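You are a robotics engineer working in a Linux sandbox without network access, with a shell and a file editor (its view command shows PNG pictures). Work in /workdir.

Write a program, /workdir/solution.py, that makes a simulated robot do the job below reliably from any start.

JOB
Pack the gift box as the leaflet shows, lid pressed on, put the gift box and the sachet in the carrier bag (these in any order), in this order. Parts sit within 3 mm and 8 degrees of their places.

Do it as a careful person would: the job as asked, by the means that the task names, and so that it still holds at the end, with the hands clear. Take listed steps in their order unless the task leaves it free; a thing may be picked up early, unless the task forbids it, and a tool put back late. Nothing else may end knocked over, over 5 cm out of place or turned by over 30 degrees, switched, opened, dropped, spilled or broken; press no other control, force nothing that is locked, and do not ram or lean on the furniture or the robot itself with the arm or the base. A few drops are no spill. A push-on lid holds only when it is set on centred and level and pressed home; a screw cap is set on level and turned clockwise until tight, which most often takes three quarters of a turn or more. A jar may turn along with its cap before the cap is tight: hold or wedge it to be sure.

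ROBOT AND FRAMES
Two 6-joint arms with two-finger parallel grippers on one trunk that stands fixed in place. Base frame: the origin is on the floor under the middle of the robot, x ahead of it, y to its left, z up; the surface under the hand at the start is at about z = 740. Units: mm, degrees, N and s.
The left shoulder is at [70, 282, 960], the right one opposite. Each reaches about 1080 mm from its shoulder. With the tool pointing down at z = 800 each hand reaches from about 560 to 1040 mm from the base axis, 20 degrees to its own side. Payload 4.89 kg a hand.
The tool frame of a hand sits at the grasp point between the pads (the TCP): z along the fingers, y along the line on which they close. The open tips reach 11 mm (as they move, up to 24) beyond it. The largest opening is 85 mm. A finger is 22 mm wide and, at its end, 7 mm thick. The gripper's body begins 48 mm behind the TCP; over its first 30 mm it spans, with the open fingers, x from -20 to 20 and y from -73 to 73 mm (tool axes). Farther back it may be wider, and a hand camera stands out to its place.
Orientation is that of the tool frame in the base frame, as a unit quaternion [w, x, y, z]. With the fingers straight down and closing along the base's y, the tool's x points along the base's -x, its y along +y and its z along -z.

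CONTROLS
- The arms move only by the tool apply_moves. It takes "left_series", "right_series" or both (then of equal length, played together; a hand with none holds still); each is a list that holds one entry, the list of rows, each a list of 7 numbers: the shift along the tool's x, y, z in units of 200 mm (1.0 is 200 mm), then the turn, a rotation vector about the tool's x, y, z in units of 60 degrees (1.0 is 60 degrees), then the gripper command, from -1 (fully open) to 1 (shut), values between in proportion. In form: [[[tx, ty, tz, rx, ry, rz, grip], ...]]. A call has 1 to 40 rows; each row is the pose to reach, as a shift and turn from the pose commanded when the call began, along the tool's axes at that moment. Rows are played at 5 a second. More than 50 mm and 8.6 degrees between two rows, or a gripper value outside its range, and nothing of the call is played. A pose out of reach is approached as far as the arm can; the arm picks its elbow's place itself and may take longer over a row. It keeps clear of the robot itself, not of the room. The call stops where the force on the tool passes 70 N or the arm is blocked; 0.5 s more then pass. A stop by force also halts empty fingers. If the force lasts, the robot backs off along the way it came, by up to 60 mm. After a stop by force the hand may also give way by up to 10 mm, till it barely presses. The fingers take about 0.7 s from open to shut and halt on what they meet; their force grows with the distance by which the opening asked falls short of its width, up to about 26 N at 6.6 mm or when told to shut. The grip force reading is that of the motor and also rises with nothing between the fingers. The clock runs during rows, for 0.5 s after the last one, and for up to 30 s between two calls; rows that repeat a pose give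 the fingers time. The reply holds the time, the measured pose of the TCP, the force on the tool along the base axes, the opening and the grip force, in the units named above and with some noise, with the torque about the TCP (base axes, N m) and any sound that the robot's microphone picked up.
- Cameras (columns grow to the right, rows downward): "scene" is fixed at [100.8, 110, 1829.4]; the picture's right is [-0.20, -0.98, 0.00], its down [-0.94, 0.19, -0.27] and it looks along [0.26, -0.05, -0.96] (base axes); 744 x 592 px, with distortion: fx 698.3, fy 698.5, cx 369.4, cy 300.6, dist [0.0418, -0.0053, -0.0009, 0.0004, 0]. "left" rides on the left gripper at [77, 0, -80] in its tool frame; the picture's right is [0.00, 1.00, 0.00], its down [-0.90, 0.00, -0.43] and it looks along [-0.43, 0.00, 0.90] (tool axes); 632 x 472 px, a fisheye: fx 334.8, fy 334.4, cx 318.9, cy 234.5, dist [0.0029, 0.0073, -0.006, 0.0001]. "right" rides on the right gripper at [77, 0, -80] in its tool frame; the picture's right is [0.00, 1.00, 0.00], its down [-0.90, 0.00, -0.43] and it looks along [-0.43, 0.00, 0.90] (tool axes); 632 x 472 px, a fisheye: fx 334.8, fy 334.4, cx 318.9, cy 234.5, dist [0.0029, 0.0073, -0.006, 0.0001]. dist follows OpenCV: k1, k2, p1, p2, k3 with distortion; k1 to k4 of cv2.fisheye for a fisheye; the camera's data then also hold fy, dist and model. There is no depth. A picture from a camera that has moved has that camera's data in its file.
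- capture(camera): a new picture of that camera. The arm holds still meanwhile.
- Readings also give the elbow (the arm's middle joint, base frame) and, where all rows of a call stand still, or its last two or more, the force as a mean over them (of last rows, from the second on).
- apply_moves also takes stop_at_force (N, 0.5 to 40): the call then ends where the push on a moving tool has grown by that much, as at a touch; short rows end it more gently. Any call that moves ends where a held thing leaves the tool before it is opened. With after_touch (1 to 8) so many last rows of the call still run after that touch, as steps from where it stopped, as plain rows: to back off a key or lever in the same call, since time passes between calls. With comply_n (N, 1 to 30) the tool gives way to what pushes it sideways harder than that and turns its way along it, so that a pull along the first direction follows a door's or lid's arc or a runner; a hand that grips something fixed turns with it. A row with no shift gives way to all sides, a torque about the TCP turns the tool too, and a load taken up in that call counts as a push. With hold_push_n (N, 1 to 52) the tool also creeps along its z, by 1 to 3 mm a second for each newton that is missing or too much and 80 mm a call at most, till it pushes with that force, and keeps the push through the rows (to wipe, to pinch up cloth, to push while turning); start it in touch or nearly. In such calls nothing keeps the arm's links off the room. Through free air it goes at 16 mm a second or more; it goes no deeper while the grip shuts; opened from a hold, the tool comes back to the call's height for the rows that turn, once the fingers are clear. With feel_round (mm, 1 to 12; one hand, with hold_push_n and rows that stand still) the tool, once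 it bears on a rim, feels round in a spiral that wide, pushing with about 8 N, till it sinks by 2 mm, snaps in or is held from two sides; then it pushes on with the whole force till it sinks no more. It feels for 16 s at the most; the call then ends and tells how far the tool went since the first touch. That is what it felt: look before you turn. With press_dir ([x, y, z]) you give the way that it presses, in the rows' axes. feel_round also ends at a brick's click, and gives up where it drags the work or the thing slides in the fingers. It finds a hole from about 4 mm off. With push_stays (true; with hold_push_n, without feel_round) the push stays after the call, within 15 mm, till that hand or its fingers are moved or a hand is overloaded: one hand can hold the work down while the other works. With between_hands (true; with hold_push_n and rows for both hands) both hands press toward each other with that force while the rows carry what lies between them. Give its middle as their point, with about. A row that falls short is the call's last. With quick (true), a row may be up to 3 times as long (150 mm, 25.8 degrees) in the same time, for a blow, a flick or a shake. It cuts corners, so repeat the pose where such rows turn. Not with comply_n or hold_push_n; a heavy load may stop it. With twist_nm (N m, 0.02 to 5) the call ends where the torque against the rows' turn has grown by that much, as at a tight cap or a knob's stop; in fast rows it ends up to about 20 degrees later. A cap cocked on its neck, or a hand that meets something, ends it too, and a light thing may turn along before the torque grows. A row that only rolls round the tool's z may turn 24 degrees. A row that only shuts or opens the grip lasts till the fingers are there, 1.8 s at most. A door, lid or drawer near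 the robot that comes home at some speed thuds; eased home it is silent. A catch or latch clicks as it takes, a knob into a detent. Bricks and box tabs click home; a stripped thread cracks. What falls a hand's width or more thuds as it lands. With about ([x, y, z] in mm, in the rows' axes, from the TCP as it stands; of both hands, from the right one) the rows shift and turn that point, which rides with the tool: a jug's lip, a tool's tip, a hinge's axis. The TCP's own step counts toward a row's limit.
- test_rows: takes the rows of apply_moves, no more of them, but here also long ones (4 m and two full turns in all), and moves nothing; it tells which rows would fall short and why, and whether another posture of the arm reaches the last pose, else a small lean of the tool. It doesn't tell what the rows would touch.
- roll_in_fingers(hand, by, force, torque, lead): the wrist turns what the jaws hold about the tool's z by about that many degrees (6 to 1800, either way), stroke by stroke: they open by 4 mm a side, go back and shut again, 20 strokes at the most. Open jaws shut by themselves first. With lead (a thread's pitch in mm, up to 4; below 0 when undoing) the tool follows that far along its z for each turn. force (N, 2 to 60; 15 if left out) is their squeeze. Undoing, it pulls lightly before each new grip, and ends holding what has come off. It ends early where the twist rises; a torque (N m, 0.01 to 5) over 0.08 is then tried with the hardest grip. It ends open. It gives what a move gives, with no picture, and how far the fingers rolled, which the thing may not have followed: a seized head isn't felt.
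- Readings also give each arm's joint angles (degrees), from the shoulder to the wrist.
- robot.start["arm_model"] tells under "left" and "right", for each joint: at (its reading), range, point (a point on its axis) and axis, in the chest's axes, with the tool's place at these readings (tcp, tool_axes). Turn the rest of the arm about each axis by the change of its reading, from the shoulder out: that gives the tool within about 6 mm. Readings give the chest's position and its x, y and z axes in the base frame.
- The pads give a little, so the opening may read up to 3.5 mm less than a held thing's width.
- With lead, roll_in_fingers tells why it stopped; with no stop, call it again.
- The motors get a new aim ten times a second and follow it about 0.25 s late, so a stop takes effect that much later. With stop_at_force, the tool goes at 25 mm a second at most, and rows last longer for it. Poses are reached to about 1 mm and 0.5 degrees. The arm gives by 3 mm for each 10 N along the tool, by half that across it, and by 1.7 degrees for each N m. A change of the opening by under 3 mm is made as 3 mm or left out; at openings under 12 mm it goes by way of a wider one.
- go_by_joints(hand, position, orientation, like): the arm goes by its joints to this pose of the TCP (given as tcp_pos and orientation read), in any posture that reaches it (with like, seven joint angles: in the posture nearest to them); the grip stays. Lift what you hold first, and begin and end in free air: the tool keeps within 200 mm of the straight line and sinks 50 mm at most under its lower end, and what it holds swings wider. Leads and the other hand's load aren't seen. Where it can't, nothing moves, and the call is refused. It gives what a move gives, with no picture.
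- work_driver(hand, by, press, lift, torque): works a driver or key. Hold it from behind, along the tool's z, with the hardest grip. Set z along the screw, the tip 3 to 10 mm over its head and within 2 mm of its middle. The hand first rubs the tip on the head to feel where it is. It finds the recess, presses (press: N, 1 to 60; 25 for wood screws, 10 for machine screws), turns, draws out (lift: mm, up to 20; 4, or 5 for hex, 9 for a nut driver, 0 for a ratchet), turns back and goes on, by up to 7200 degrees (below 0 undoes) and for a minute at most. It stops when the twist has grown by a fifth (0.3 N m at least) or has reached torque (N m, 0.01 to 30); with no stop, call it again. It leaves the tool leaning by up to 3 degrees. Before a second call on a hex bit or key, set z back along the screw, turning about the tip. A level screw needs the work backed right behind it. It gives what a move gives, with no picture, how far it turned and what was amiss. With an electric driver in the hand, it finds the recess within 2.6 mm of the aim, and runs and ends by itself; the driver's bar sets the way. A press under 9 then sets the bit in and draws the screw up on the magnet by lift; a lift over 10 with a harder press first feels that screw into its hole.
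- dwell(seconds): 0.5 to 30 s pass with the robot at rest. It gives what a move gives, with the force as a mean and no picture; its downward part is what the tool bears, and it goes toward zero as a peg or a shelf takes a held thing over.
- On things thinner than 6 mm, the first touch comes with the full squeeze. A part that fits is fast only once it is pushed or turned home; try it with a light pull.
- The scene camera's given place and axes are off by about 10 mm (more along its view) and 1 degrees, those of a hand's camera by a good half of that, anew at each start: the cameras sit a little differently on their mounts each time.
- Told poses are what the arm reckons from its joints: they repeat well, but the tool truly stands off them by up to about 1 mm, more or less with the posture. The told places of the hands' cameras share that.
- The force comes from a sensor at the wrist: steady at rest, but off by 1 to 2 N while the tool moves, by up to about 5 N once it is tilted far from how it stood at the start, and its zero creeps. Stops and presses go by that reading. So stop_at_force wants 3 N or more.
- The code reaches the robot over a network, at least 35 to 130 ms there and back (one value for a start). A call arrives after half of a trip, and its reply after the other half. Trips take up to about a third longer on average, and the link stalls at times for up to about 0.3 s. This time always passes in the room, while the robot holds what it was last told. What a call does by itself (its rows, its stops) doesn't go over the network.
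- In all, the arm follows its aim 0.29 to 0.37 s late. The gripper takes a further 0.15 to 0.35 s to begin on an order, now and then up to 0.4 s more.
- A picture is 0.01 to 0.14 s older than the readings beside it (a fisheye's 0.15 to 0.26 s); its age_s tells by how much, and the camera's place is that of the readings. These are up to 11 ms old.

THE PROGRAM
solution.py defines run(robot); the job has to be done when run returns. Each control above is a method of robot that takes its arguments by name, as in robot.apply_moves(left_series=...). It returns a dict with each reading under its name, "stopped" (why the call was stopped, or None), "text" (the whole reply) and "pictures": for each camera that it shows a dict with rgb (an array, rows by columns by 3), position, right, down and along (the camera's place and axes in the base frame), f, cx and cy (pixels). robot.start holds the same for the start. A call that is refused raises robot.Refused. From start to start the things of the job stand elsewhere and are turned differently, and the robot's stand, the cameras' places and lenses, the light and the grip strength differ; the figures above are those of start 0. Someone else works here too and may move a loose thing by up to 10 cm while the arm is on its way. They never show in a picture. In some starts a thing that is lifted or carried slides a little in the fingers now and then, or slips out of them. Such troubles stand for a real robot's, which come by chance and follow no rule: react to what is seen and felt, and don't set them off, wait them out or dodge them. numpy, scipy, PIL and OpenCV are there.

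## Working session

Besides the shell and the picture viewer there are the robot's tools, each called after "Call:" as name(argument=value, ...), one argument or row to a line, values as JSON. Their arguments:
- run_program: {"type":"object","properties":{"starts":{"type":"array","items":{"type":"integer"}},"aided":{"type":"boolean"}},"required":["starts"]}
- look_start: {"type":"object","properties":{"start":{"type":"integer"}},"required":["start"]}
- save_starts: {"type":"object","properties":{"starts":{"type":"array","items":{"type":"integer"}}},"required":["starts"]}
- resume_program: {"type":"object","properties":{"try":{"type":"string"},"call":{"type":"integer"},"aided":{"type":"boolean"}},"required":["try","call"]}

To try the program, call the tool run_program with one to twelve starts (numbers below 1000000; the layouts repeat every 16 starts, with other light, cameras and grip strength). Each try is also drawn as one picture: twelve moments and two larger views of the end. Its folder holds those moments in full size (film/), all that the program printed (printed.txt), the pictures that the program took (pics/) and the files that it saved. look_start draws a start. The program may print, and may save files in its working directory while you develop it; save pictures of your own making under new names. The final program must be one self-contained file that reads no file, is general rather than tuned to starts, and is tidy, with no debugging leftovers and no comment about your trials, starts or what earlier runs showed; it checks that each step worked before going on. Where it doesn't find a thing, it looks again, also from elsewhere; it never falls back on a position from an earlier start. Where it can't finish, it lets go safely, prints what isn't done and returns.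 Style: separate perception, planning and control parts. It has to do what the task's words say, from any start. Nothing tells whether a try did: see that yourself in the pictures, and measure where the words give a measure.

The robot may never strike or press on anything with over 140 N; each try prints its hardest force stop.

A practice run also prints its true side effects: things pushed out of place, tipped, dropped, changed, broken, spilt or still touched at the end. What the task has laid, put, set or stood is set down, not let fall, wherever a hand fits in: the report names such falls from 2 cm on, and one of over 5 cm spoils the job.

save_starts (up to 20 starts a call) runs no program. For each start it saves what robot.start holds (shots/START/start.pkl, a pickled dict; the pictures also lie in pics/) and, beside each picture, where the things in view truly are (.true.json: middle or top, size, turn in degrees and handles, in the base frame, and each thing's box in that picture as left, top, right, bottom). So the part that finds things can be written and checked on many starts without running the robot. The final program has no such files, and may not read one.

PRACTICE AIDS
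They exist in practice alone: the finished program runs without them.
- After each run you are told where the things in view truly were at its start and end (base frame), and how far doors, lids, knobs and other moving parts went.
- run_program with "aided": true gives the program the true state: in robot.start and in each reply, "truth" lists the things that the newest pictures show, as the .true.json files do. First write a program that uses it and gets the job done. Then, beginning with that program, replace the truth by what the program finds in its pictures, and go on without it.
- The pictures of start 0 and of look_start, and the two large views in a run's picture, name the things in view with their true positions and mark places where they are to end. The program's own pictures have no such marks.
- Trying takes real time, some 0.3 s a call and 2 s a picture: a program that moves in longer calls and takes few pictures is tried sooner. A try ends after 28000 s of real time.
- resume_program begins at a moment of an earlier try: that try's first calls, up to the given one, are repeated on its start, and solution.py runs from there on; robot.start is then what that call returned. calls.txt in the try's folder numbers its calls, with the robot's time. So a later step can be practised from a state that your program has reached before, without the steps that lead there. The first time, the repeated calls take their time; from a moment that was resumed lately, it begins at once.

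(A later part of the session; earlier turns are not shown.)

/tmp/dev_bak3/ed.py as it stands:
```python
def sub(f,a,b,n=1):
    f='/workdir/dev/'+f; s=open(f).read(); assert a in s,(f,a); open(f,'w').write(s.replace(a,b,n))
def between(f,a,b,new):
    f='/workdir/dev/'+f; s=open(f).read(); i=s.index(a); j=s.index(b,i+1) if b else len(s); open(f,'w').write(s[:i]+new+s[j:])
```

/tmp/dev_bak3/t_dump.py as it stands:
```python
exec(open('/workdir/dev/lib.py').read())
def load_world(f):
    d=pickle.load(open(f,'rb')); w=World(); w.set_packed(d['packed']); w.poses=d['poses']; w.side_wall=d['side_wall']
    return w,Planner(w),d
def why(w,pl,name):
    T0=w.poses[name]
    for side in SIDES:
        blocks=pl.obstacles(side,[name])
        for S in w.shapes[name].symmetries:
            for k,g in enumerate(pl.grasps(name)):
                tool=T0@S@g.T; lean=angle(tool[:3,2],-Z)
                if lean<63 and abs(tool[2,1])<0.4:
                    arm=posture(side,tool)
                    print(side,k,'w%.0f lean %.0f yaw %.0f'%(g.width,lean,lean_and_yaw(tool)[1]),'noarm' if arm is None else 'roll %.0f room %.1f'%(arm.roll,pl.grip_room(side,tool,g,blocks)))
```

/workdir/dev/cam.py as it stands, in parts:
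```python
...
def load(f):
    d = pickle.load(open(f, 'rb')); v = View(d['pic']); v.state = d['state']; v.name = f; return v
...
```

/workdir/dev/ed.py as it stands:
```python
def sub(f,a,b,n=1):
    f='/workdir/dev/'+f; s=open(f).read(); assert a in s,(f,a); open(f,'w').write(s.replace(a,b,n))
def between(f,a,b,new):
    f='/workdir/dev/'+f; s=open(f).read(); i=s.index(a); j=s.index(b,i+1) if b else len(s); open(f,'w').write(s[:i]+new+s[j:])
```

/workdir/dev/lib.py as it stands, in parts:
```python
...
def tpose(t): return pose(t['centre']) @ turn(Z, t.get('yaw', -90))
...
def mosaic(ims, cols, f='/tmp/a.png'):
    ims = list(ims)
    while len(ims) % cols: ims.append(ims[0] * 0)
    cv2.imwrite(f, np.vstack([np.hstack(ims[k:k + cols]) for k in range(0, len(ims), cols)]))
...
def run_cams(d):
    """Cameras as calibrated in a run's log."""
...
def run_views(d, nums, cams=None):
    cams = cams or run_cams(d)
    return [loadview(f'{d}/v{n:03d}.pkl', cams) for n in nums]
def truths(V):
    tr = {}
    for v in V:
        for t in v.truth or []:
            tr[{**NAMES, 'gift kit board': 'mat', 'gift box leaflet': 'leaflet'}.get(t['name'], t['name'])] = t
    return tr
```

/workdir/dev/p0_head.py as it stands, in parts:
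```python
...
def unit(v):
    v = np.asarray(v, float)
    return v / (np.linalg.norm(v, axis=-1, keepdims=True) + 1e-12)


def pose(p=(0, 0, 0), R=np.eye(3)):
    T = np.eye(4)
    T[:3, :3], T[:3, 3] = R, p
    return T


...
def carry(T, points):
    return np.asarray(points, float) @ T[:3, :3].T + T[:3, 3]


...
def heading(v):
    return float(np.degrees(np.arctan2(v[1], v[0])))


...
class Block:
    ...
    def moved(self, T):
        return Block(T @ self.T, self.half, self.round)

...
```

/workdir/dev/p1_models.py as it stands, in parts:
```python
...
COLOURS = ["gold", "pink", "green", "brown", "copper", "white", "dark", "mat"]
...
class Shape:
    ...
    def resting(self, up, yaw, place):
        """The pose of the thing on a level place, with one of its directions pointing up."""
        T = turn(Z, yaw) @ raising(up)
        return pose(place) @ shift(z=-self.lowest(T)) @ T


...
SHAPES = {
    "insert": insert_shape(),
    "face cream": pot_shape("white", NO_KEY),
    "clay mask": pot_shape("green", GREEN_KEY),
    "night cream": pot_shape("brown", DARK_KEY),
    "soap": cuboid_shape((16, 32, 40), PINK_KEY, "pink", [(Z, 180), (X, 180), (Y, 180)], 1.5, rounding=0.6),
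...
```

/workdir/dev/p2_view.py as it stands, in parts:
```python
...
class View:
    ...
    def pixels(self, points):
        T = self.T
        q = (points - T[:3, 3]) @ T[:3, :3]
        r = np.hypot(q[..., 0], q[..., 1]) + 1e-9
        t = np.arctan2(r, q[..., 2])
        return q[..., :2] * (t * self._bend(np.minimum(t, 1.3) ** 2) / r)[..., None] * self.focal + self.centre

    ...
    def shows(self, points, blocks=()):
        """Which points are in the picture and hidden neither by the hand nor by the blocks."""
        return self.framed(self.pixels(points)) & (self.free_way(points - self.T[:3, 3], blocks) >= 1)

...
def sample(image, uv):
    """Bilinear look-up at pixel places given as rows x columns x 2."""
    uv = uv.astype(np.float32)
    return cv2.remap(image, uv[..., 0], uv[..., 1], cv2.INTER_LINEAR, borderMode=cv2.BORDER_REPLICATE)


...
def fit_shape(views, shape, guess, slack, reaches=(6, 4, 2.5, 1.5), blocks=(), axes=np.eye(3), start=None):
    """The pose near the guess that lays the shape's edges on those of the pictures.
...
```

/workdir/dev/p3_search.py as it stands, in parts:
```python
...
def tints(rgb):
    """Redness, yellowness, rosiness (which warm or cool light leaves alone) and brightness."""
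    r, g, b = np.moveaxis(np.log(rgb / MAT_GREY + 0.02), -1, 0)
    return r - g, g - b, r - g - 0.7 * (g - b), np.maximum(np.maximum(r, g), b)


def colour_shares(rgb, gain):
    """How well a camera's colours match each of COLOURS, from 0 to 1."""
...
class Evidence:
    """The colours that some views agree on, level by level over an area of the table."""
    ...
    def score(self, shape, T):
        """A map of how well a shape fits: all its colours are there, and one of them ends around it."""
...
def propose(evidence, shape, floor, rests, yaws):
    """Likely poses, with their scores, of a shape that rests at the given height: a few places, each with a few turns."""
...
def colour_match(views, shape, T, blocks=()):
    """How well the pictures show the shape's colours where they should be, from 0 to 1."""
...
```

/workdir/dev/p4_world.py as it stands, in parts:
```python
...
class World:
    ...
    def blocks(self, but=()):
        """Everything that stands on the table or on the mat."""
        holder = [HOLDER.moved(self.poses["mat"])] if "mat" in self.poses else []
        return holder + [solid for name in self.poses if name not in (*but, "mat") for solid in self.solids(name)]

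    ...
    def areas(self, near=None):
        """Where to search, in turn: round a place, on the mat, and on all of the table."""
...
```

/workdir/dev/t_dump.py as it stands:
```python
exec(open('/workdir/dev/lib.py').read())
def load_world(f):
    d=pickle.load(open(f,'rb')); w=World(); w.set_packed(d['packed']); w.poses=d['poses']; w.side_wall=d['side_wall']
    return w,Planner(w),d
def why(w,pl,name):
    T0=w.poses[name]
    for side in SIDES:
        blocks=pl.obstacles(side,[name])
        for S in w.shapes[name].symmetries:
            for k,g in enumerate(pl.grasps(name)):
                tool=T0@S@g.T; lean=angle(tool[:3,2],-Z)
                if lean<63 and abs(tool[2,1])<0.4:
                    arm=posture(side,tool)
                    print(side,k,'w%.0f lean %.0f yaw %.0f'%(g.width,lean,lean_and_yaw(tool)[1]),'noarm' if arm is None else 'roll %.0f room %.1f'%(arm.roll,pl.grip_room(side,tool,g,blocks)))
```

```bash
cd /workdir && n=$(grep -n "put the sachet into the bag 0" runs/026_start105/log.txt | cut -d: -f1); sed -n "$((n)),$((n+110))p" runs/026_start105/log.txt | sed 's/np.float64//g' | grep -E "sachet|TROUBLE" | cut -c1-150; grep -B1 "sachet newest" runs/026_start105/log.txt | grep -c . ; grep -B2 "sachet newest" runs/026_start105/log.txt | grep capture | head -4;  echo; grep -E "calibrat|night cream|proposals" runs/026_start108/log.txt | sed 's/np.float64//g' | head -30| cut -c1-150; echo;  grep -E "calibrat|TROUBLE|fixture|box refit|insert refit" runs/026_start110/log.txt | sed 's/np.float64//g' | head -20 | cut -c1-150; grep -B6 -A3 "no way" runs/026_start109/log.txt | cut -c1-200
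```

```text
===== put the sachet into the bag 0 
sachet transfers 1 [('right', 1.8, True)]
sachet refit 1 [(0.55), (0.51)] 180 col 0.00 moved [-1.13 -0.83 -0.16] err [-0.9  0.3 -0.5] tilt 0.0
TROUBLE the sachet is not where it was w439.pkl
===== put the sachet into the bag 1 recover
sachet refit 4 [(0.67), (0.64)] 297 col 0.86 moved [-0.05 -0.01 -1.11] err [-0.9  0.5 -0.3] tilt 0.0
===== put the sachet into the bag 1 
sachet transfers 1 [('right', 1.9, True)]
sachet refit 1 [(0.58), (0.54)] 182 col 0.00 moved [-0.05 -0.11 -0.13] err [-0.9  0.4 -0.5] tilt 0.0
TROUBLE the sachet is not where it was w467.pkl
===== put the sachet into the bag 2 recover
sachet refit 4 [(0.62), (0.6)] 383 col 0.77 moved [ 0.06  0.12 -1.52] err [-0.5  0.6 -0.4] tilt 0.0
===== put the sachet into the bag 2 
sachet transfers 1 [('right', 1.9, True)]
sachet refit 1 [(0.58), (0.54)] 180 col 0.00 moved [-0.04 -0.41 -0.07] err [-0.5  0.2 -0.5] tilt 0.0
TROUBLE the sachet is not where it was w494.pkl
===== put the sachet into the bag 3 recover
sachet refit 2 [(0.77), (0.73)] 42 col 0.99 moved [-2.01 -3.    3.65] err [ 0.7  2.6 -0.5] tilt 0.0
===== put the sachet into the bag 3 
sachet transfers 1 [('right', 1.9, True)]
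sachet refit 1 [(0.35), (0.34)] 182 col 0.00 moved [ 0.37 -0.17  0.02] err [ 1.1  2.5 -0.5] tilt 0.0
TROUBLE the sachet is not where it was w515.pkl
===== put the sachet into the bag 4 recover
sachet refit 4 [(0.63), (0.62)] 301 col 0.85 moved [-0.11 -0.12 -1.09] err [-0.6  0.1 -0.3] tilt 0.0
===== put the sachet into the bag 4 
sachet transfers 1 [('right', 1.9, True)]
0

proposals 4
proposals 5
proposals 38
calibration starts 1 support 0.88
calibrated left [-0.24 -6.09 -3.39 -0.07 -0.16  0.37] [0.] [1.22 1.29 1.52] [array([1. , 0.8, 0.1]), array([1. , 0.3, 0. ])]
proposals 39
proposals 7
proposals 5
proposals 0
proposals 17
proposals 18
proposals 15
proposals 3
calibration starts 1 support 0.93
calibrated right [-2.52  3.76  5.96 -0.22  0.38 -0.14] [0.] [1.16 1.23 1.43] [array([0.5, 0.3, 0. ]), array([ 0.5, -0.1,  0.1])]
proposals 6
proposals 0
proposals 6
proposals 0
proposals 1
proposals 6
proposals 0
proposals 4
proposals 0
proposals 1
===== pack the night cream 0 
TROUBLE the night cream is not to be seen w259.pkl
===== pack the night cream 1 recover
night cream SEAT [-0.02 -0.7  -2.66  0.04  0.08 -0.02] rise -2.6 s 0.41 368 col 0.09
proposals 0

box refit 4 [(0.97), (0.82)] 300 col 0.88 moved [-3.29  0.87  6.07] err [-13.7  -4.8  -0. ] tilt 0.0
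insert refit 4 [(0.89), (0.77)] 511 col 0.99 moved [-2.2   0.4   5.74] err [-12.2  -5.6  -0.1] tilt 0.0
calibration starts 45 support 0.50
calibrated left [0. 0. 0. 0. 0. 0.] [0.] [1.11 1.08 1.12] None
TROUBLE the pictures of the box and the insert do not agree w030.pkl
box refit 4 [(0.96), (0.81)] 301 col 0.87 moved [-2.8   0.    5.32] err [-13.6  -6.3  -0.1] tilt 0.0
insert refit 4 [(0.91), (0.77)] 505 col 1.00 moved [-2.5   0.13  6.19] err [-12.2  -6.3  -0.1] tilt 0.0
calibration starts 45 support 0.48
calibrated left [0. 0. 0. 0. 0. 0.] [0.] [1.05 1.01 1.04] None
TROUBLE the pictures of the box and the insert do not agree w058.pkl
box refit 4 [(0.97), (0.82)] 301 col 0.87 moved [-3.08  0.9   5.66] err [-13.3  -4.7  -0. ] tilt 0.0
insert refit 4 [(0.93), (0.8)] 504 col 0.98 moved [-2.21  0.33  5.71] err [-11.8  -5.6  -0.1] tilt 0.0
calibration starts 20 support 0.93
calibrated left [ 6.94 -5.9  -4.36  0.11  0.57  0.55] [0.] [1.09 1.05 1.08] [array([ 0.4,  0.2, -0.1]), array([ 0.5,  0.2, -0.3])]
mat fixture 0.66 [513.59  45.75 743.03] -88.37600697754995 [-0.4  0.7 -8. ]
leaflet fixture 0.93 [751.01 -59.3  874.87] -91.14270066645106 [-21.    0.7   1.9]
box refit 6 [(0.87), (0.87)] 969 col 0.92 moved [-0.24 -0.27  0.27] err [ 0.3 -0.1  0. ] tilt 0.0
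insert refit 6 [(0.94), (0.94)] 1695 col 0.96 moved [-0.06 -0.09  0.07] err [ 0.4  0.2 -0. ] tilt 0.0
calibration starts 1 support 0.90
calibrated right [ -4.15  -4.47 -10.62   0.1   -0.14  -0.48] [0.] [1.44 1.39 1.47] [array([-0.4, -0. , -0.2]), array([-0.3, -0.1, -0.2])]
#108 t206.3 right  [302.6, 114.7, 880.9] F [-0.4, 0.9, -0.2] w 70.0 0.1  
#109 t208.8 right  [281.5, 128.9, 874.9] F [-0.7, 0.1, -0.1] w 70.0 0.1  
#110 capture right
face cream refit 1 [np.float64(0.76), np.float64(0.41)] 145 col 0.86 moved [ 0.08  0.42 -1.07] err [-0.6  1.5 -0.4] tilt 13.6
face cream newest 0.75 145
#111 t210.6 right  [281.5, 128.9, 875.0] F [-0.5, 0.1, 0.1] w 52.0 0.2  
no way from [281.5 128.9 875. ] (array([ 4.19, 14.47, -0.  ]), 162.59555242010643) to [244.87 132.52 864.54] (array([  0.54, -13.55,   0.  ]), 72.14752962373632)
TROUBLE there is no free way for the right hand w111.pkl
===== pack the face cream 1 recover
#112 t214.7 right {'stop_at_force': 8} [289.8, 127.0, 905.5] F [-0.7, 0.4, -0.6] M [0.0, -0.09, 0.0] w 52.0 0.1  
```

```bash
cd /workdir && cat > /tmp/t2.py <<'E'
exec(open('/workdir/dev/t_dump.py').read())
def near(d,lo,hi): return [int(f[-7:-4]) for f in sorted(glob.glob(d+'/v*.pkl')) if lo<=int(f[-7:-4])<=hi]
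ims=[]
def show(v,name):
    t=truths([v]).get(name)
    if not t: return
    c=v.pixels(np.array(t['centre']))
    im=cv2.resize(cv2.getRectSubPix(np.ascontiguousarray(v.rgb[...,::-1]),(150,150),(float(c[0]),float(c[1]))),None,fx=2,fy=2,interpolation=cv2.INTER_CUBIC); ims.append(im)
    rgb=v.raw[int(c[1])-3:int(c[1])+4,int(c[0])-3:int(c[0])+4].reshape(-1,3).mean(0); print(name,rgb,np.array(tints(rgb*v.camera.gain)))
d='/workdir/runs/026_start105'
for v in run_views(d,near(d,436,462))[:4]: show(v,'sachet')
while len(ims)%4: ims.append(ims[0]*0)
d='/workdir/runs/026_start108'
for v in run_views(d,near(d,260,290)): show(v,'night cream')
mosaic(ims[:12],4)
E
python3 /tmp/t2.py
```

```text
sachet [129.46 101.81  86.84] [0.29 0.09 0.23 0.19]
sachet [151.28 151.57 149.43] [ 0.06 -0.05  0.09  0.34]
sachet [41.97 39.41 35.65] [ 0.12  0.03  0.09 -0.9 ]
sachet [113.8   85.08  65.5 ] [0.34 0.19 0.21 0.06]
night cream [60.93 51.06 43.71] [ 0.12 -0.01  0.12 -0.66]
night cream [124.37  91.81  39.85] [ 0.24  0.65 -0.21  0.03]
night cream [162.06 128.47  61.39] [ 0.17  0.56 -0.22  0.29]
night cream [106.75  72.81  30.62] [ 0.32  0.67 -0.15 -0.12]
night cream [155.29 116.09  61.34] [ 0.23  0.46 -0.09  0.25]
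night cream [154.57 122.07  57.87] [ 0.18  0.57 -0.22  0.24]
night cream [43.59 36.58 30.15] [ 0.11  0.04  0.08 -1.03]
night cream [132.12  96.94  42.41] [ 0.25  0.65 -0.21  0.04]
night cream [146.37 116.75  56.28] [ 0.16  0.56 -0.23  0.14]
```

View /tmp/a.png

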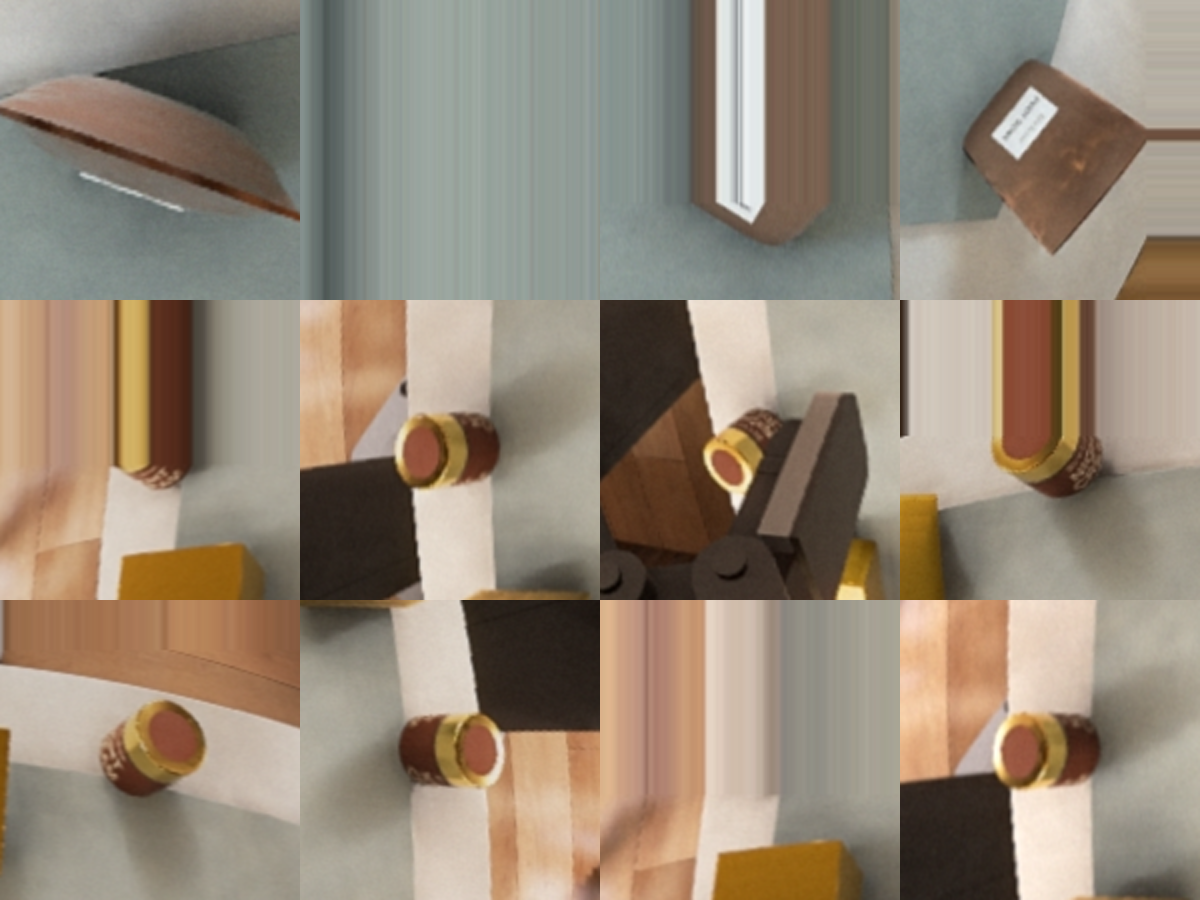

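```bash
cd /workdir && cat >> dev/t_dump.py <<'E'
def near(d,lo,hi): return [int(f[-7:-4]) for f in sorted(glob.glob(d+'/v*.pkl')) if lo<=int(f[-7:-4])<=hi]
def trace(w,name,V,area,floor=743):
    sh=w.shapes[name]; step = float(np.clip(sh.size.max() / 45, 3, 6)); B=w.blocks(but=[name])
    ev=Evidence(V,area,step,B)
    slack = [2 * step + 2] * 3 + [np.clip(500 / sh.size.max(), 1, 12)] * 2 + [15]
    reaches = np.geomspace(0.6 * step ** 2 + 1, 2.5, 4)
    for s,T in propose(ev,sh,floor,sh.rests,None):
        f=fit_shape(V,sh,T,slack,reaches,B)
        print('%.2f'%s,T[:3,3],'%.0f'%heading(T[:3,0]),T[:3,2], '->', f.T[:3,3], '%.0f %.2f col %.2f'%(heading(f.T[:3,0]),f.support,colour_match(V,sh,f.T,B)),f.count)
    return ev
def colours_at(V,sh,T,B=()):
    for v in V:
        pts=carry(T,sh.paints[:,:3]); nn=sh.paints[:,3:6]@T[:3,:3].T
        seen=v.shows(pts,[*B,*[b.moved(T) for b in sh.blinds]])&((unit(v.T[:3, 3] - pts) * nn).sum(1) > 0.25)
        rgb=sample(v.raw,v.pixels(pts)[None])[0]; s=colour_shares(rgb,v.camera.gain)
        for c in set(sh.paints[:,6].astype(int)):
            m=seen&(sh.paints[:,6]==c)
            if m.any(): print(COLOURS[c], m.sum(), s[m,c].mean().round(2), np.median(np.array(tints(rgb[m]*v.camera.gain)),1), end=' | ')
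        print()
E
cat > /tmp/t2.py <<'E'
exec(open('/workdir/dev/t_dump.py').read())
d='/workdir/runs/026_start108'
w, pl, dd = load_world(d+'/w259.pkl'); print(w.poses['mat'][:3,3], w.areas())
V=run_views(d,near(d,260,290))
ev=trace(w,'night cream',V,w.areas()[1])
t=truths(V)['night cream']; print(t)
f=fit_shape(V,SHAPES['night cream'],pose(t['centre']),[3,3,3,15,15,3],(10,6,4,2,1.5)); print(f.support,f.T[:3,3])
colours_at(V,SHAPES['night cream'],f.T)
sc=ev.score(SHAPES['night cream'],SHAPES['night cream'].resting(Z,0,(0,0,743))); k=np.linalg.norm(ev.grid-t['centre'][:2],axis=-1)<12; print(sc[k].max(), sc.max())
E
python3 /tmp/t2.py
```

```text
[456.62   9.47 743.31] [array([[ 316.62,  596.62],
       [-260.53,  279.47]]), array([[ 271.62,  776.62],
       [-630.53,  439.47]])]
0.15 [526.62 -57.53 762.8 ] 0 [ 0. -0.  1.] -> [527.63 -58.9  765.47] 1 0.71 col 0.43 38
0.14 [535.62 -18.53 762.8 ] 0 [ 0. -0.  1.] -> [531.99 -17.61 762.78] -2 0.72 col 0.00 33
0.09 [376.62 242.47 762.8 ] 0 [ 0. -0.  1.] -> [376.62 242.47 762.8 ] 0 0.00 col 0.00 0
0.08 [367.62 287.47 762.8 ] 0 [ 0. -0.  1.] -> [372.8  284.31 760.56] -0 0.48 col 0.02 29
0.13 [532.62 -18.53 760.  ] 91 [1.   0.01 0.  ] -> [532.51 -18.76 760.97] -178 0.67 col 0.51 24
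0.10 [532.62 -18.53 760.  ] -90 [-1. -0.  0.] -> [532.34 -16.97 760.09] 179 0.70 col 0.06 20
0.12 [ 436.62 -312.53  760.  ] 168 [0.21 0.98 0.  ] -> [ 432.66 -309.36  762.43] -95 0.25 col 0.13 374
0.12 [ 436.62 -312.53  760.  ] -166 [-0.24  0.97  0.  ] -> [ 436.01 -311.09  760.57] 122 0.31 col 0.12 340
0.09 [ 436.62 -315.53  760.  ] 142 [0.62 0.79 0.  ] -> [ 436.47 -319.73  759.35] 50 0.30 col 0.14 112
0.09 [ 433.62 -318.53  760.  ] -141 [-0.63  0.77  0.  ] -> [ 437.89 -321.44  758.35] 131 0.30 col 0.14 103
0.11 [ 478.62 -312.53  760.  ] -166 [-0.24  0.97  0.  ] -> [ 478.78 -310.91  763.45] 104 0.23 col 0.13 400
0.11 [ 466.62 -312.53  760.  ] 168 [0.21 0.98 0.  ] -> [ 465.16 -310.58  764.02] 74 0.21 col 0.13 446
0.11 [532.62 -57.53 760.  ] 91 [1.   0.01 0.  ] -> [532.62 -57.53 760.  ] 91 0.00 col 0.00 0
0.10 [529.62 -57.53 760.  ] -90 [-1. -0.  0.] -> [529.79 -58.17 761.4 ] 180 0.77 col 0.17 12
0.13 [532.62 -18.53 762.85] 0 [ 0. -0. -1.] -> [534.36 -12.42 758.47] -0 0.52 col 0.07 56
0.13 [529.62 -60.53 762.85] 0 [ 0. -0. -1.] -> [529.62 -60.53 762.85] 0 0.00 col 0.00 0
0.08 [373.62 242.47 762.85] 0 [ 0. -0. -1.] -> [373.74 242.48 762.86] -0 0.00 col 0.00 1
0.07 [ 352.62 -156.53  762.85] 0 [ 0. -0. -1.] -> [ 352.62 -156.53  762.85] 0 0.00 col 0.00 0
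{'name': 'mini night cream pot', 'centre': [316.0, 93.0, 763.0], 'size': [34.0, 34.0, 40.0], 'yaw': 169.0, 'tilt': 15, 'foot_top_z': [739.0, 788.0]}
0.8571173484858071 [315.9   93.19 763.98]
brown 7 0.26 [0.29 0.13 0.21 0.15] | 
gold 26 0.84 [ 0.16  0.49 -0.17  0.21] | brown 34 0.5 [0.51 0.16 0.37 0.06] | 
gold 10 0.82 [ 0.17  0.5  -0.17  0.6 ] | brown 9 0.17 [0.44 0.16 0.32 0.24] | 
gold 13 1.0 [ 0.2   0.59 -0.23  0.15] | brown 20 0.61 [ 0.39  0.17  0.26 -0.36] | 
gold 24 0.96 [ 0.22  0.49 -0.14  0.17] | brown 30 0.61 [0.51 0.16 0.4  0.12] | 
gold 26 0.73 [ 0.16  0.49 -0.1   0.31] | brown 34 0.43 [ 0.49  0.17  0.34 -0.01] | 

gold 26 0.84 [ 0.16  0.48 -0.12  0.24] | brown 32 0.54 [0.5  0.15 0.37 0.05] | 
gold 13 0.93 [ 0.21  0.58 -0.17  0.5 ] | brown 22 0.58 [ 0.42  0.2   0.25 -0.38] | 
0.080599524 0.14662805
```

```bash
cd /workdir && df -h . | tail -1; du -sh runs; for r in $(ls runs | cut -c1-3 | sort -u); do echo -n "$r:$(ls -d runs/${r}_* | wc -l)/$(ls runs/${r}_*/v005.pkl 2>/dev/null | wc -l) "; done; echo; cat > dev/collect.py <<'E'
exec(open('/workdir/dev/t_dump.py').read())
out = pickle.load(open('/workdir/dev/colours.pkl','rb')) if os.path.exists('/workdir/dev/colours.pkl') else {}
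for d in sorted(glob.glob('/workdir/runs/0*_start*'), reverse=True):
    s=int(d.split('start')[1])
    if s in out or not os.path.exists(d+'/log.txt') or open(d+'/log.txt').read().count('calibrated right')<1: continue
    try: cams=run_cams(d)
    except Exception as e: continue
    nums=near(d,0,900)
    rows=[]
    V=run_views(d,nums[:25]+nums[25::3],cams)
    if not V[0].truth: continue
    for vi,v in enumerate(V):
        tr=truths([v]); poses={}
        for n,t in tr.items():
            if n in SHAPES and n not in('mat','leaflet') and t.get('tilt',0)<3 and abs(t['centre'][2]-SHAPES[n].size[2]/2-744)<5:
                poses[n]=tpose(t)
        if 'box' in poses and 'insert' in tr and np.linalg.norm(np.subtract(tr['insert']['centre'],tr['box']['centre']))<60: poses.pop('box')
        for n,T in poses.items():
            B=[b.moved(A) for m,A in poses.items() if m!=n for b in SHAPES[m].solids]
            sh=SHAPES[n]
            if not v.shows(T[None,:3,3],B)[0]: continue
            f=fit_shape([v],sh,T,[1.5,1.5,1,.3,.3,2],(4,2.5,1.5),B)
            if f.support<0.5: continue
            pts=carry(f.T,sh.paints[:,:3]); nn=sh.paints[:,3:6]@f.T[:3,:3].T
            seen=v.shows(pts,B)&((unit(v.T[:3, 3] - pts) * nn).sum(1) > 0.25)
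            rgb=sample(v.raw,v.pixels(pts)[None])[0]
            rows.append(dict(name=n,side=v.side,view=vi,rgb=rgb[seen],gain=v.camera.gain,colour=sh.paints[seen,6].astype(int),up=nn[seen,2]))
        if 'mat' in tr:
            c=tr['mat']['centre']; B=[b.moved(A) for m,A in poses.items() for b in SHAPES[m].solids]
            for nm,pts in (('mat',np.array([(c[0]+x,c[1]+y,746) for x in range(-115,116,23) for y in range(-240,241,30)],float)),('table',np.array([(c[0]+x,c[1]+y,740) for x,y in [(x,y) for x in (-160,-145,145,160) for y in range(-240,400,30)]+[(x,y) for x in range(-120,121,30) for y in (290,330,370)]],float))):
                seen=v.shows(pts,B); rgb=sample(v.raw,v.pixels(pts)[None])[0]
                rows.append(dict(name=nm,side=v.side,view=vi,rgb=rgb[seen],gain=v.camera.gain,colour=np.full(seen.sum(),7),up=np.ones(seen.sum())))
    out[s]=rows; print(s,len(rows),end='; ',flush=True)
pickle.dump(out,open('/workdir/dev/colours.pkl','wb'))
E
time python3 dev/collect.py
```

```text
/dev/vda        252G  8.9G   73G  11% /
7.5G	runs
002:1/0 003:1/0 004:1/1 005:1/1 006:1/1 007:1/1 008:1/0 009:8/0 010:8/0 011:2/2 012:2/2 013:4/4 014:4/4 015:8/8 016:1/0 017:1/0 018:2/0 019:8/8 020:6/6 021:4/4 022:1/1 023:4/4 024:4/4 025:8/8 026:11/11 
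97 264; 111 243; 110 312; 109 261; 108 393; 107 225; 106 312; 105 327; 104 243; 101 276; 100 274; 99 250; 98 247; 96 252; 103 232; 102 287; 9 364; 2 360; Traceback (most recent call last):
  File "/workdir/dev/collect.py", line 10, in <module>
    V=run_views(d,nums[:25]+nums[25::3],cams)
  File "<string>", line 80, in run_views
  File "<string>", line 16, in loadview
FileNotFoundError: [Errno 2] No such file or directory: '/workdir/runs/024_start13/v007.pkl'

real	1m2.127s
user	0m58.769s
sys	0m1.202s
```

```bash
cd /workdir && python3 - <<'E'
exec(open('/workdir/dev/ed.py').read())
sub('t_dump.py','''def near(d,lo,hi): return [int(f[-7:-4]) for f in sorted(glob.glob(d+'/v*.pkl')) if lo<=int(f[-7:-4])<=hi]''','''def near(d,lo,hi): return sorted(n for n in (int(os.path.basename(f)[1:-4]) for f in glob.glob(d+'/v*.pkl')) if lo<=n<=hi)''')
E
time python3 dev/collect.py; cat > dev/t_col.py <<'E'
exec(open('/workdir/dev/lib.py').read())
D=pickle.load(open('/workdir/dev/colours.pkl','rb'))
import collections
groups=collections.defaultdict(lambda: collections.defaultdict(list))
for s,rows in D.items():
    for r in rows:
        for c in set(r['colour']):
            m=r['colour']==c
            groups[r['name'],COLOURS[c]][s,r['side']].append((r['rgb'][m],r['gain']))
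print(' '*24,'own share per camera: min p10 med | mean share of each class', COLOURS)
for k in sorted(groups):
    own=[];allsh=[];tt=[]
    for key,l in groups[k].items():
        rgb=np.vstack([a for a,_ in l])
        if len(rgb)<40: continue
        sh=colour_shares(rgb,l[0][1]); own.append((sh[:,COLOURS.index(k[1])].mean(),key)); allsh.append(sh.mean(0)); tt.append(np.array(tints(rgb*l[0][1])).T)
    own.sort(); tt=np.vstack(tt)
    print('%-24s'%(k[0]+'/'+k[1]), np.percentile([o[0] for o in own],[0,10,50]), own[0][1], np.mean(allsh,0), 'max',np.max(allsh,0))
    if len(sys.argv)>1: print('      ', *[n+str(np.percentile(tt[:,i],[5,25,50,75,95])) for i,n in enumerate(['r','y','rose','l'])])
E
python3 dev/t_col.py 1
```

```text
97 264; 111 243; 110 312; 109 261; 108 393; 107 225; 106 312; 105 327; 104 243; 101 276; 100 274; 99 250; 98 247; 96 252; 103 232; 102 287; 9 364; 2 360; 13 363; 12 369; 3 326; 4 268; 11 332; 5 281; 10 313; 0 298; 8 267; 7 249; 6 294; 15 254; 14 265; 1 309;                          own share per camera: min p10 med | mean share of each class ['gold', 'pink', 'green', 'brown', 'copper', 'white', 'dark', 'mat']
bag/gold                 [0.81 0.83 0.89] (99, 'right') [0.9  0.   0.   0.   0.03 0.03 0.01 0.  ] max [1.   0.   0.   0.01 0.08 0.11 0.1  0.01]
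       r[0.22 0.38 0.49 0.67 0.85] y[0.2  0.78 1.34 1.84 2.89] rose[-1.26 -0.77 -0.43 -0.03  0.1 ] l[-0.5  -0.09  0.17  0.35  0.58]
box/gold                 [0.91 0.96 0.99] (108, 'left') [0.98 0.   0.   0.   0.   0.01 0.   0.  ] max [1.   0.   0.   0.   0.02 0.09 0.01 0.04]
       r[0.13 0.38 0.44 0.47 0.51] y[0.41 1.54 1.93 2.18 2.49] rose[-1.26 -1.06 -0.91 -0.69 -0.14] l[-0.04  0.11  0.24  0.43  0.68]
box/white                [0.71 0.87 0.94] (108, 'left') [0.13 0.   0.   0.   0.   0.93 0.01 0.06] max [0.38 0.05 0.   0.   0.04 1.   0.11 0.38]
       r[0.03 0.05 0.07 0.09 0.12] y[-0.05 -0.01  0.02  0.04  0.1 ] rose[0.02 0.05 0.06 0.07 0.09] l[0.36 0.5  0.58 0.66 0.81]
clay mask/gold           [0.84 0.9  0.96] (0, 'right') [0.95 0.   0.   0.   0.   0.01 0.02 0.01] max [1.   0.   0.01 0.   0.01 0.08 0.1  0.1 ]
       r[0.04 0.16 0.26 0.36 0.53] y[0.24 0.48 0.62 0.85 1.34] rose[-0.45 -0.27 -0.2  -0.14 -0.04] l[-0.74 -0.26 -0.01  0.22  0.6 ]
clay mask/green          [0.9  0.94 0.98] (102, 'left') [0.01 0.   0.97 0.   0.   0.   0.04 0.  ] max [0.11 0.   1.   0.   0.   0.   0.17 0.  ]
       r[-0.28 -0.24 -0.22 -0.2  -0.14] y[0.19 0.26 0.29 0.32 0.36] rose[-0.49 -0.45 -0.43 -0.39 -0.3 ] l[-0.47 -0.03  0.24  0.39  0.53]
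face cream/gold          [0.76 0.79 0.89] (105, 'right') [0.88 0.   0.   0.01 0.03 0.03 0.01 0.04] max [1.   0.01 0.   0.05 0.17 0.14 0.06 0.15]
       r[0.11 0.18 0.26 0.37 0.54] y[0.18 0.42 0.55 0.7  1.13] rose[-0.31 -0.19 -0.12 -0.06  0.08] l[-0.64 -0.2   0.03  0.22  0.51]
face cream/white         [0.77 0.87 0.94] (5, 'right') [0.15 0.   0.   0.   0.   0.93 0.   0.02] max [0.4  0.02 0.   0.   0.01 1.   0.02 0.12]
       r[-0.    0.02  0.04  0.05  0.07] y[-0.12 -0.09 -0.06 -0.04  0.01] rose[0.05 0.07 0.08 0.09 0.11] l[-0.    0.37  0.54  0.66  0.87]
insert/dark              [0.58 0.77 0.94] (96, 'left') [0.   0.04 0.   0.   0.05 0.   0.9  0.01] max [0.01 0.19 0.   0.01 0.15 0.02 1.   0.05]
       r[0.03 0.08 0.1  0.12 0.25] y[-0.14 -0.1  -0.07  0.    0.13] rose[-0.02  0.11  0.16  0.18  0.24] l[-2.   -1.18 -0.79 -0.62 -0.47]
lid/gold                 [0.83 0.92 0.97] (101, 'left') [0.96 0.   0.   0.   0.   0.03 0.   0.01] max [1.   0.   0.   0.   0.01 0.2  0.01 0.14]
       r[0.06 0.24 0.31 0.37 0.41] y[0.19 0.79 1.27 1.6  1.98] rose[-1.   -0.76 -0.56 -0.3  -0.06] l[-0.38 -0.04  0.23  0.54  0.77]
mat/mat                  [0.62 0.79 0.87] (12, 'right') [0.05 0.   0.   0.   0.01 0.07 0.03 0.87] max [0.12 0.01 0.01 0.01 0.02 0.4  0.09 0.99]
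       r[-0.04 -0.01 -0.    0.02  0.21] y[-0.09 -0.04 -0.01  0.01  0.27] rose[-0.03 -0.    0.01  0.02  0.04] l[-0.37  0.02  0.15  0.29  0.51]
night cream/brown        [0.41 0.69 0.81] (0, 'right') [0.   0.01 0.   0.79 0.96 0.03 0.11 0.  ] max [0.02 0.09 0.   0.91 0.99 0.08 0.28 0.  ]
       r[0.19 0.35 0.52 0.56 0.63] y[0.06 0.14 0.18 0.23 0.32] rose[0.14 0.24 0.38 0.42 0.45] l[-0.61 -0.34 -0.19 -0.06  0.14]
night cream/gold         [0.69 0.79 0.94] (105, 'right') [0.91 0.   0.   0.02 0.06 0.02 0.02 0.01] max [1.   0.04 0.   0.11 0.27 0.1  0.11 0.05]
       r[0.13 0.2  0.27 0.42 0.6 ] y[0.21 0.46 0.6  0.83 1.47] rose[-0.46 -0.24 -0.16 -0.09  0.15] l[-0.76 -0.27  0.    0.22  0.54]
sachet/copper            [0.55 0.78 0.89] (12, 'left') [0.   0.04 0.   0.2  0.87 0.17 0.01 0.  ] max [0.02 0.35 0.   0.46 0.99 0.58 0.09 0.02]
       r[0.11 0.22 0.28 0.33 0.41] y[-0.01  0.07  0.12  0.16  0.22] rose[0.1  0.16 0.19 0.22 0.29] l[-0.22 -0.01  0.13  0.28  0.54]
soap/pink                [0.72 0.9  0.99] (97, 'right') [0.   0.97 0.   0.02 0.03 0.   0.01 0.  ] max [0.07 1.   0.   0.15 0.38 0.04 0.07 0.  ]
       r[0.21 0.28 0.34 0.38 0.42] y[-0.15 -0.11 -0.08 -0.05  0.01] rose[0.27 0.34 0.4  0.43 0.47] l[-0.18  0.26  0.45  0.57  0.73]
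table/mat                [0. 0. 0.] (1, 'right') [0.1  0.01 0.   0.   0.03 0.93 0.01 0.  ] max [0.37 0.04 0.01 0.01 0.11 1.   0.04 0.02]
       r[0.02 0.06 0.08 0.1  0.15] y[-0.1  -0.04 -0.01  0.03  0.09] rose[0.05 0.07 0.08 0.09 0.11] l[0.11 0.37 0.48 0.6  0.78]
tag/white                [0.57 0.68 0.85] (108, 'right') [0.11 0.   0.   0.   0.04 0.82 0.01 0.02] max [0.33 0.01 0.   0.01 0.16 0.95 0.04 0.25]
       r[0.01 0.05 0.08 0.14 0.27] y[-0.08 -0.03  0.01  0.09  0.3 ] rose[0.04 0.06 0.07 0.09 0.11] l[-0.17  0.25  0.47  0.6   0.78]
real	1m55.383s
user	1m48.152s
sys	0m1.755s
```

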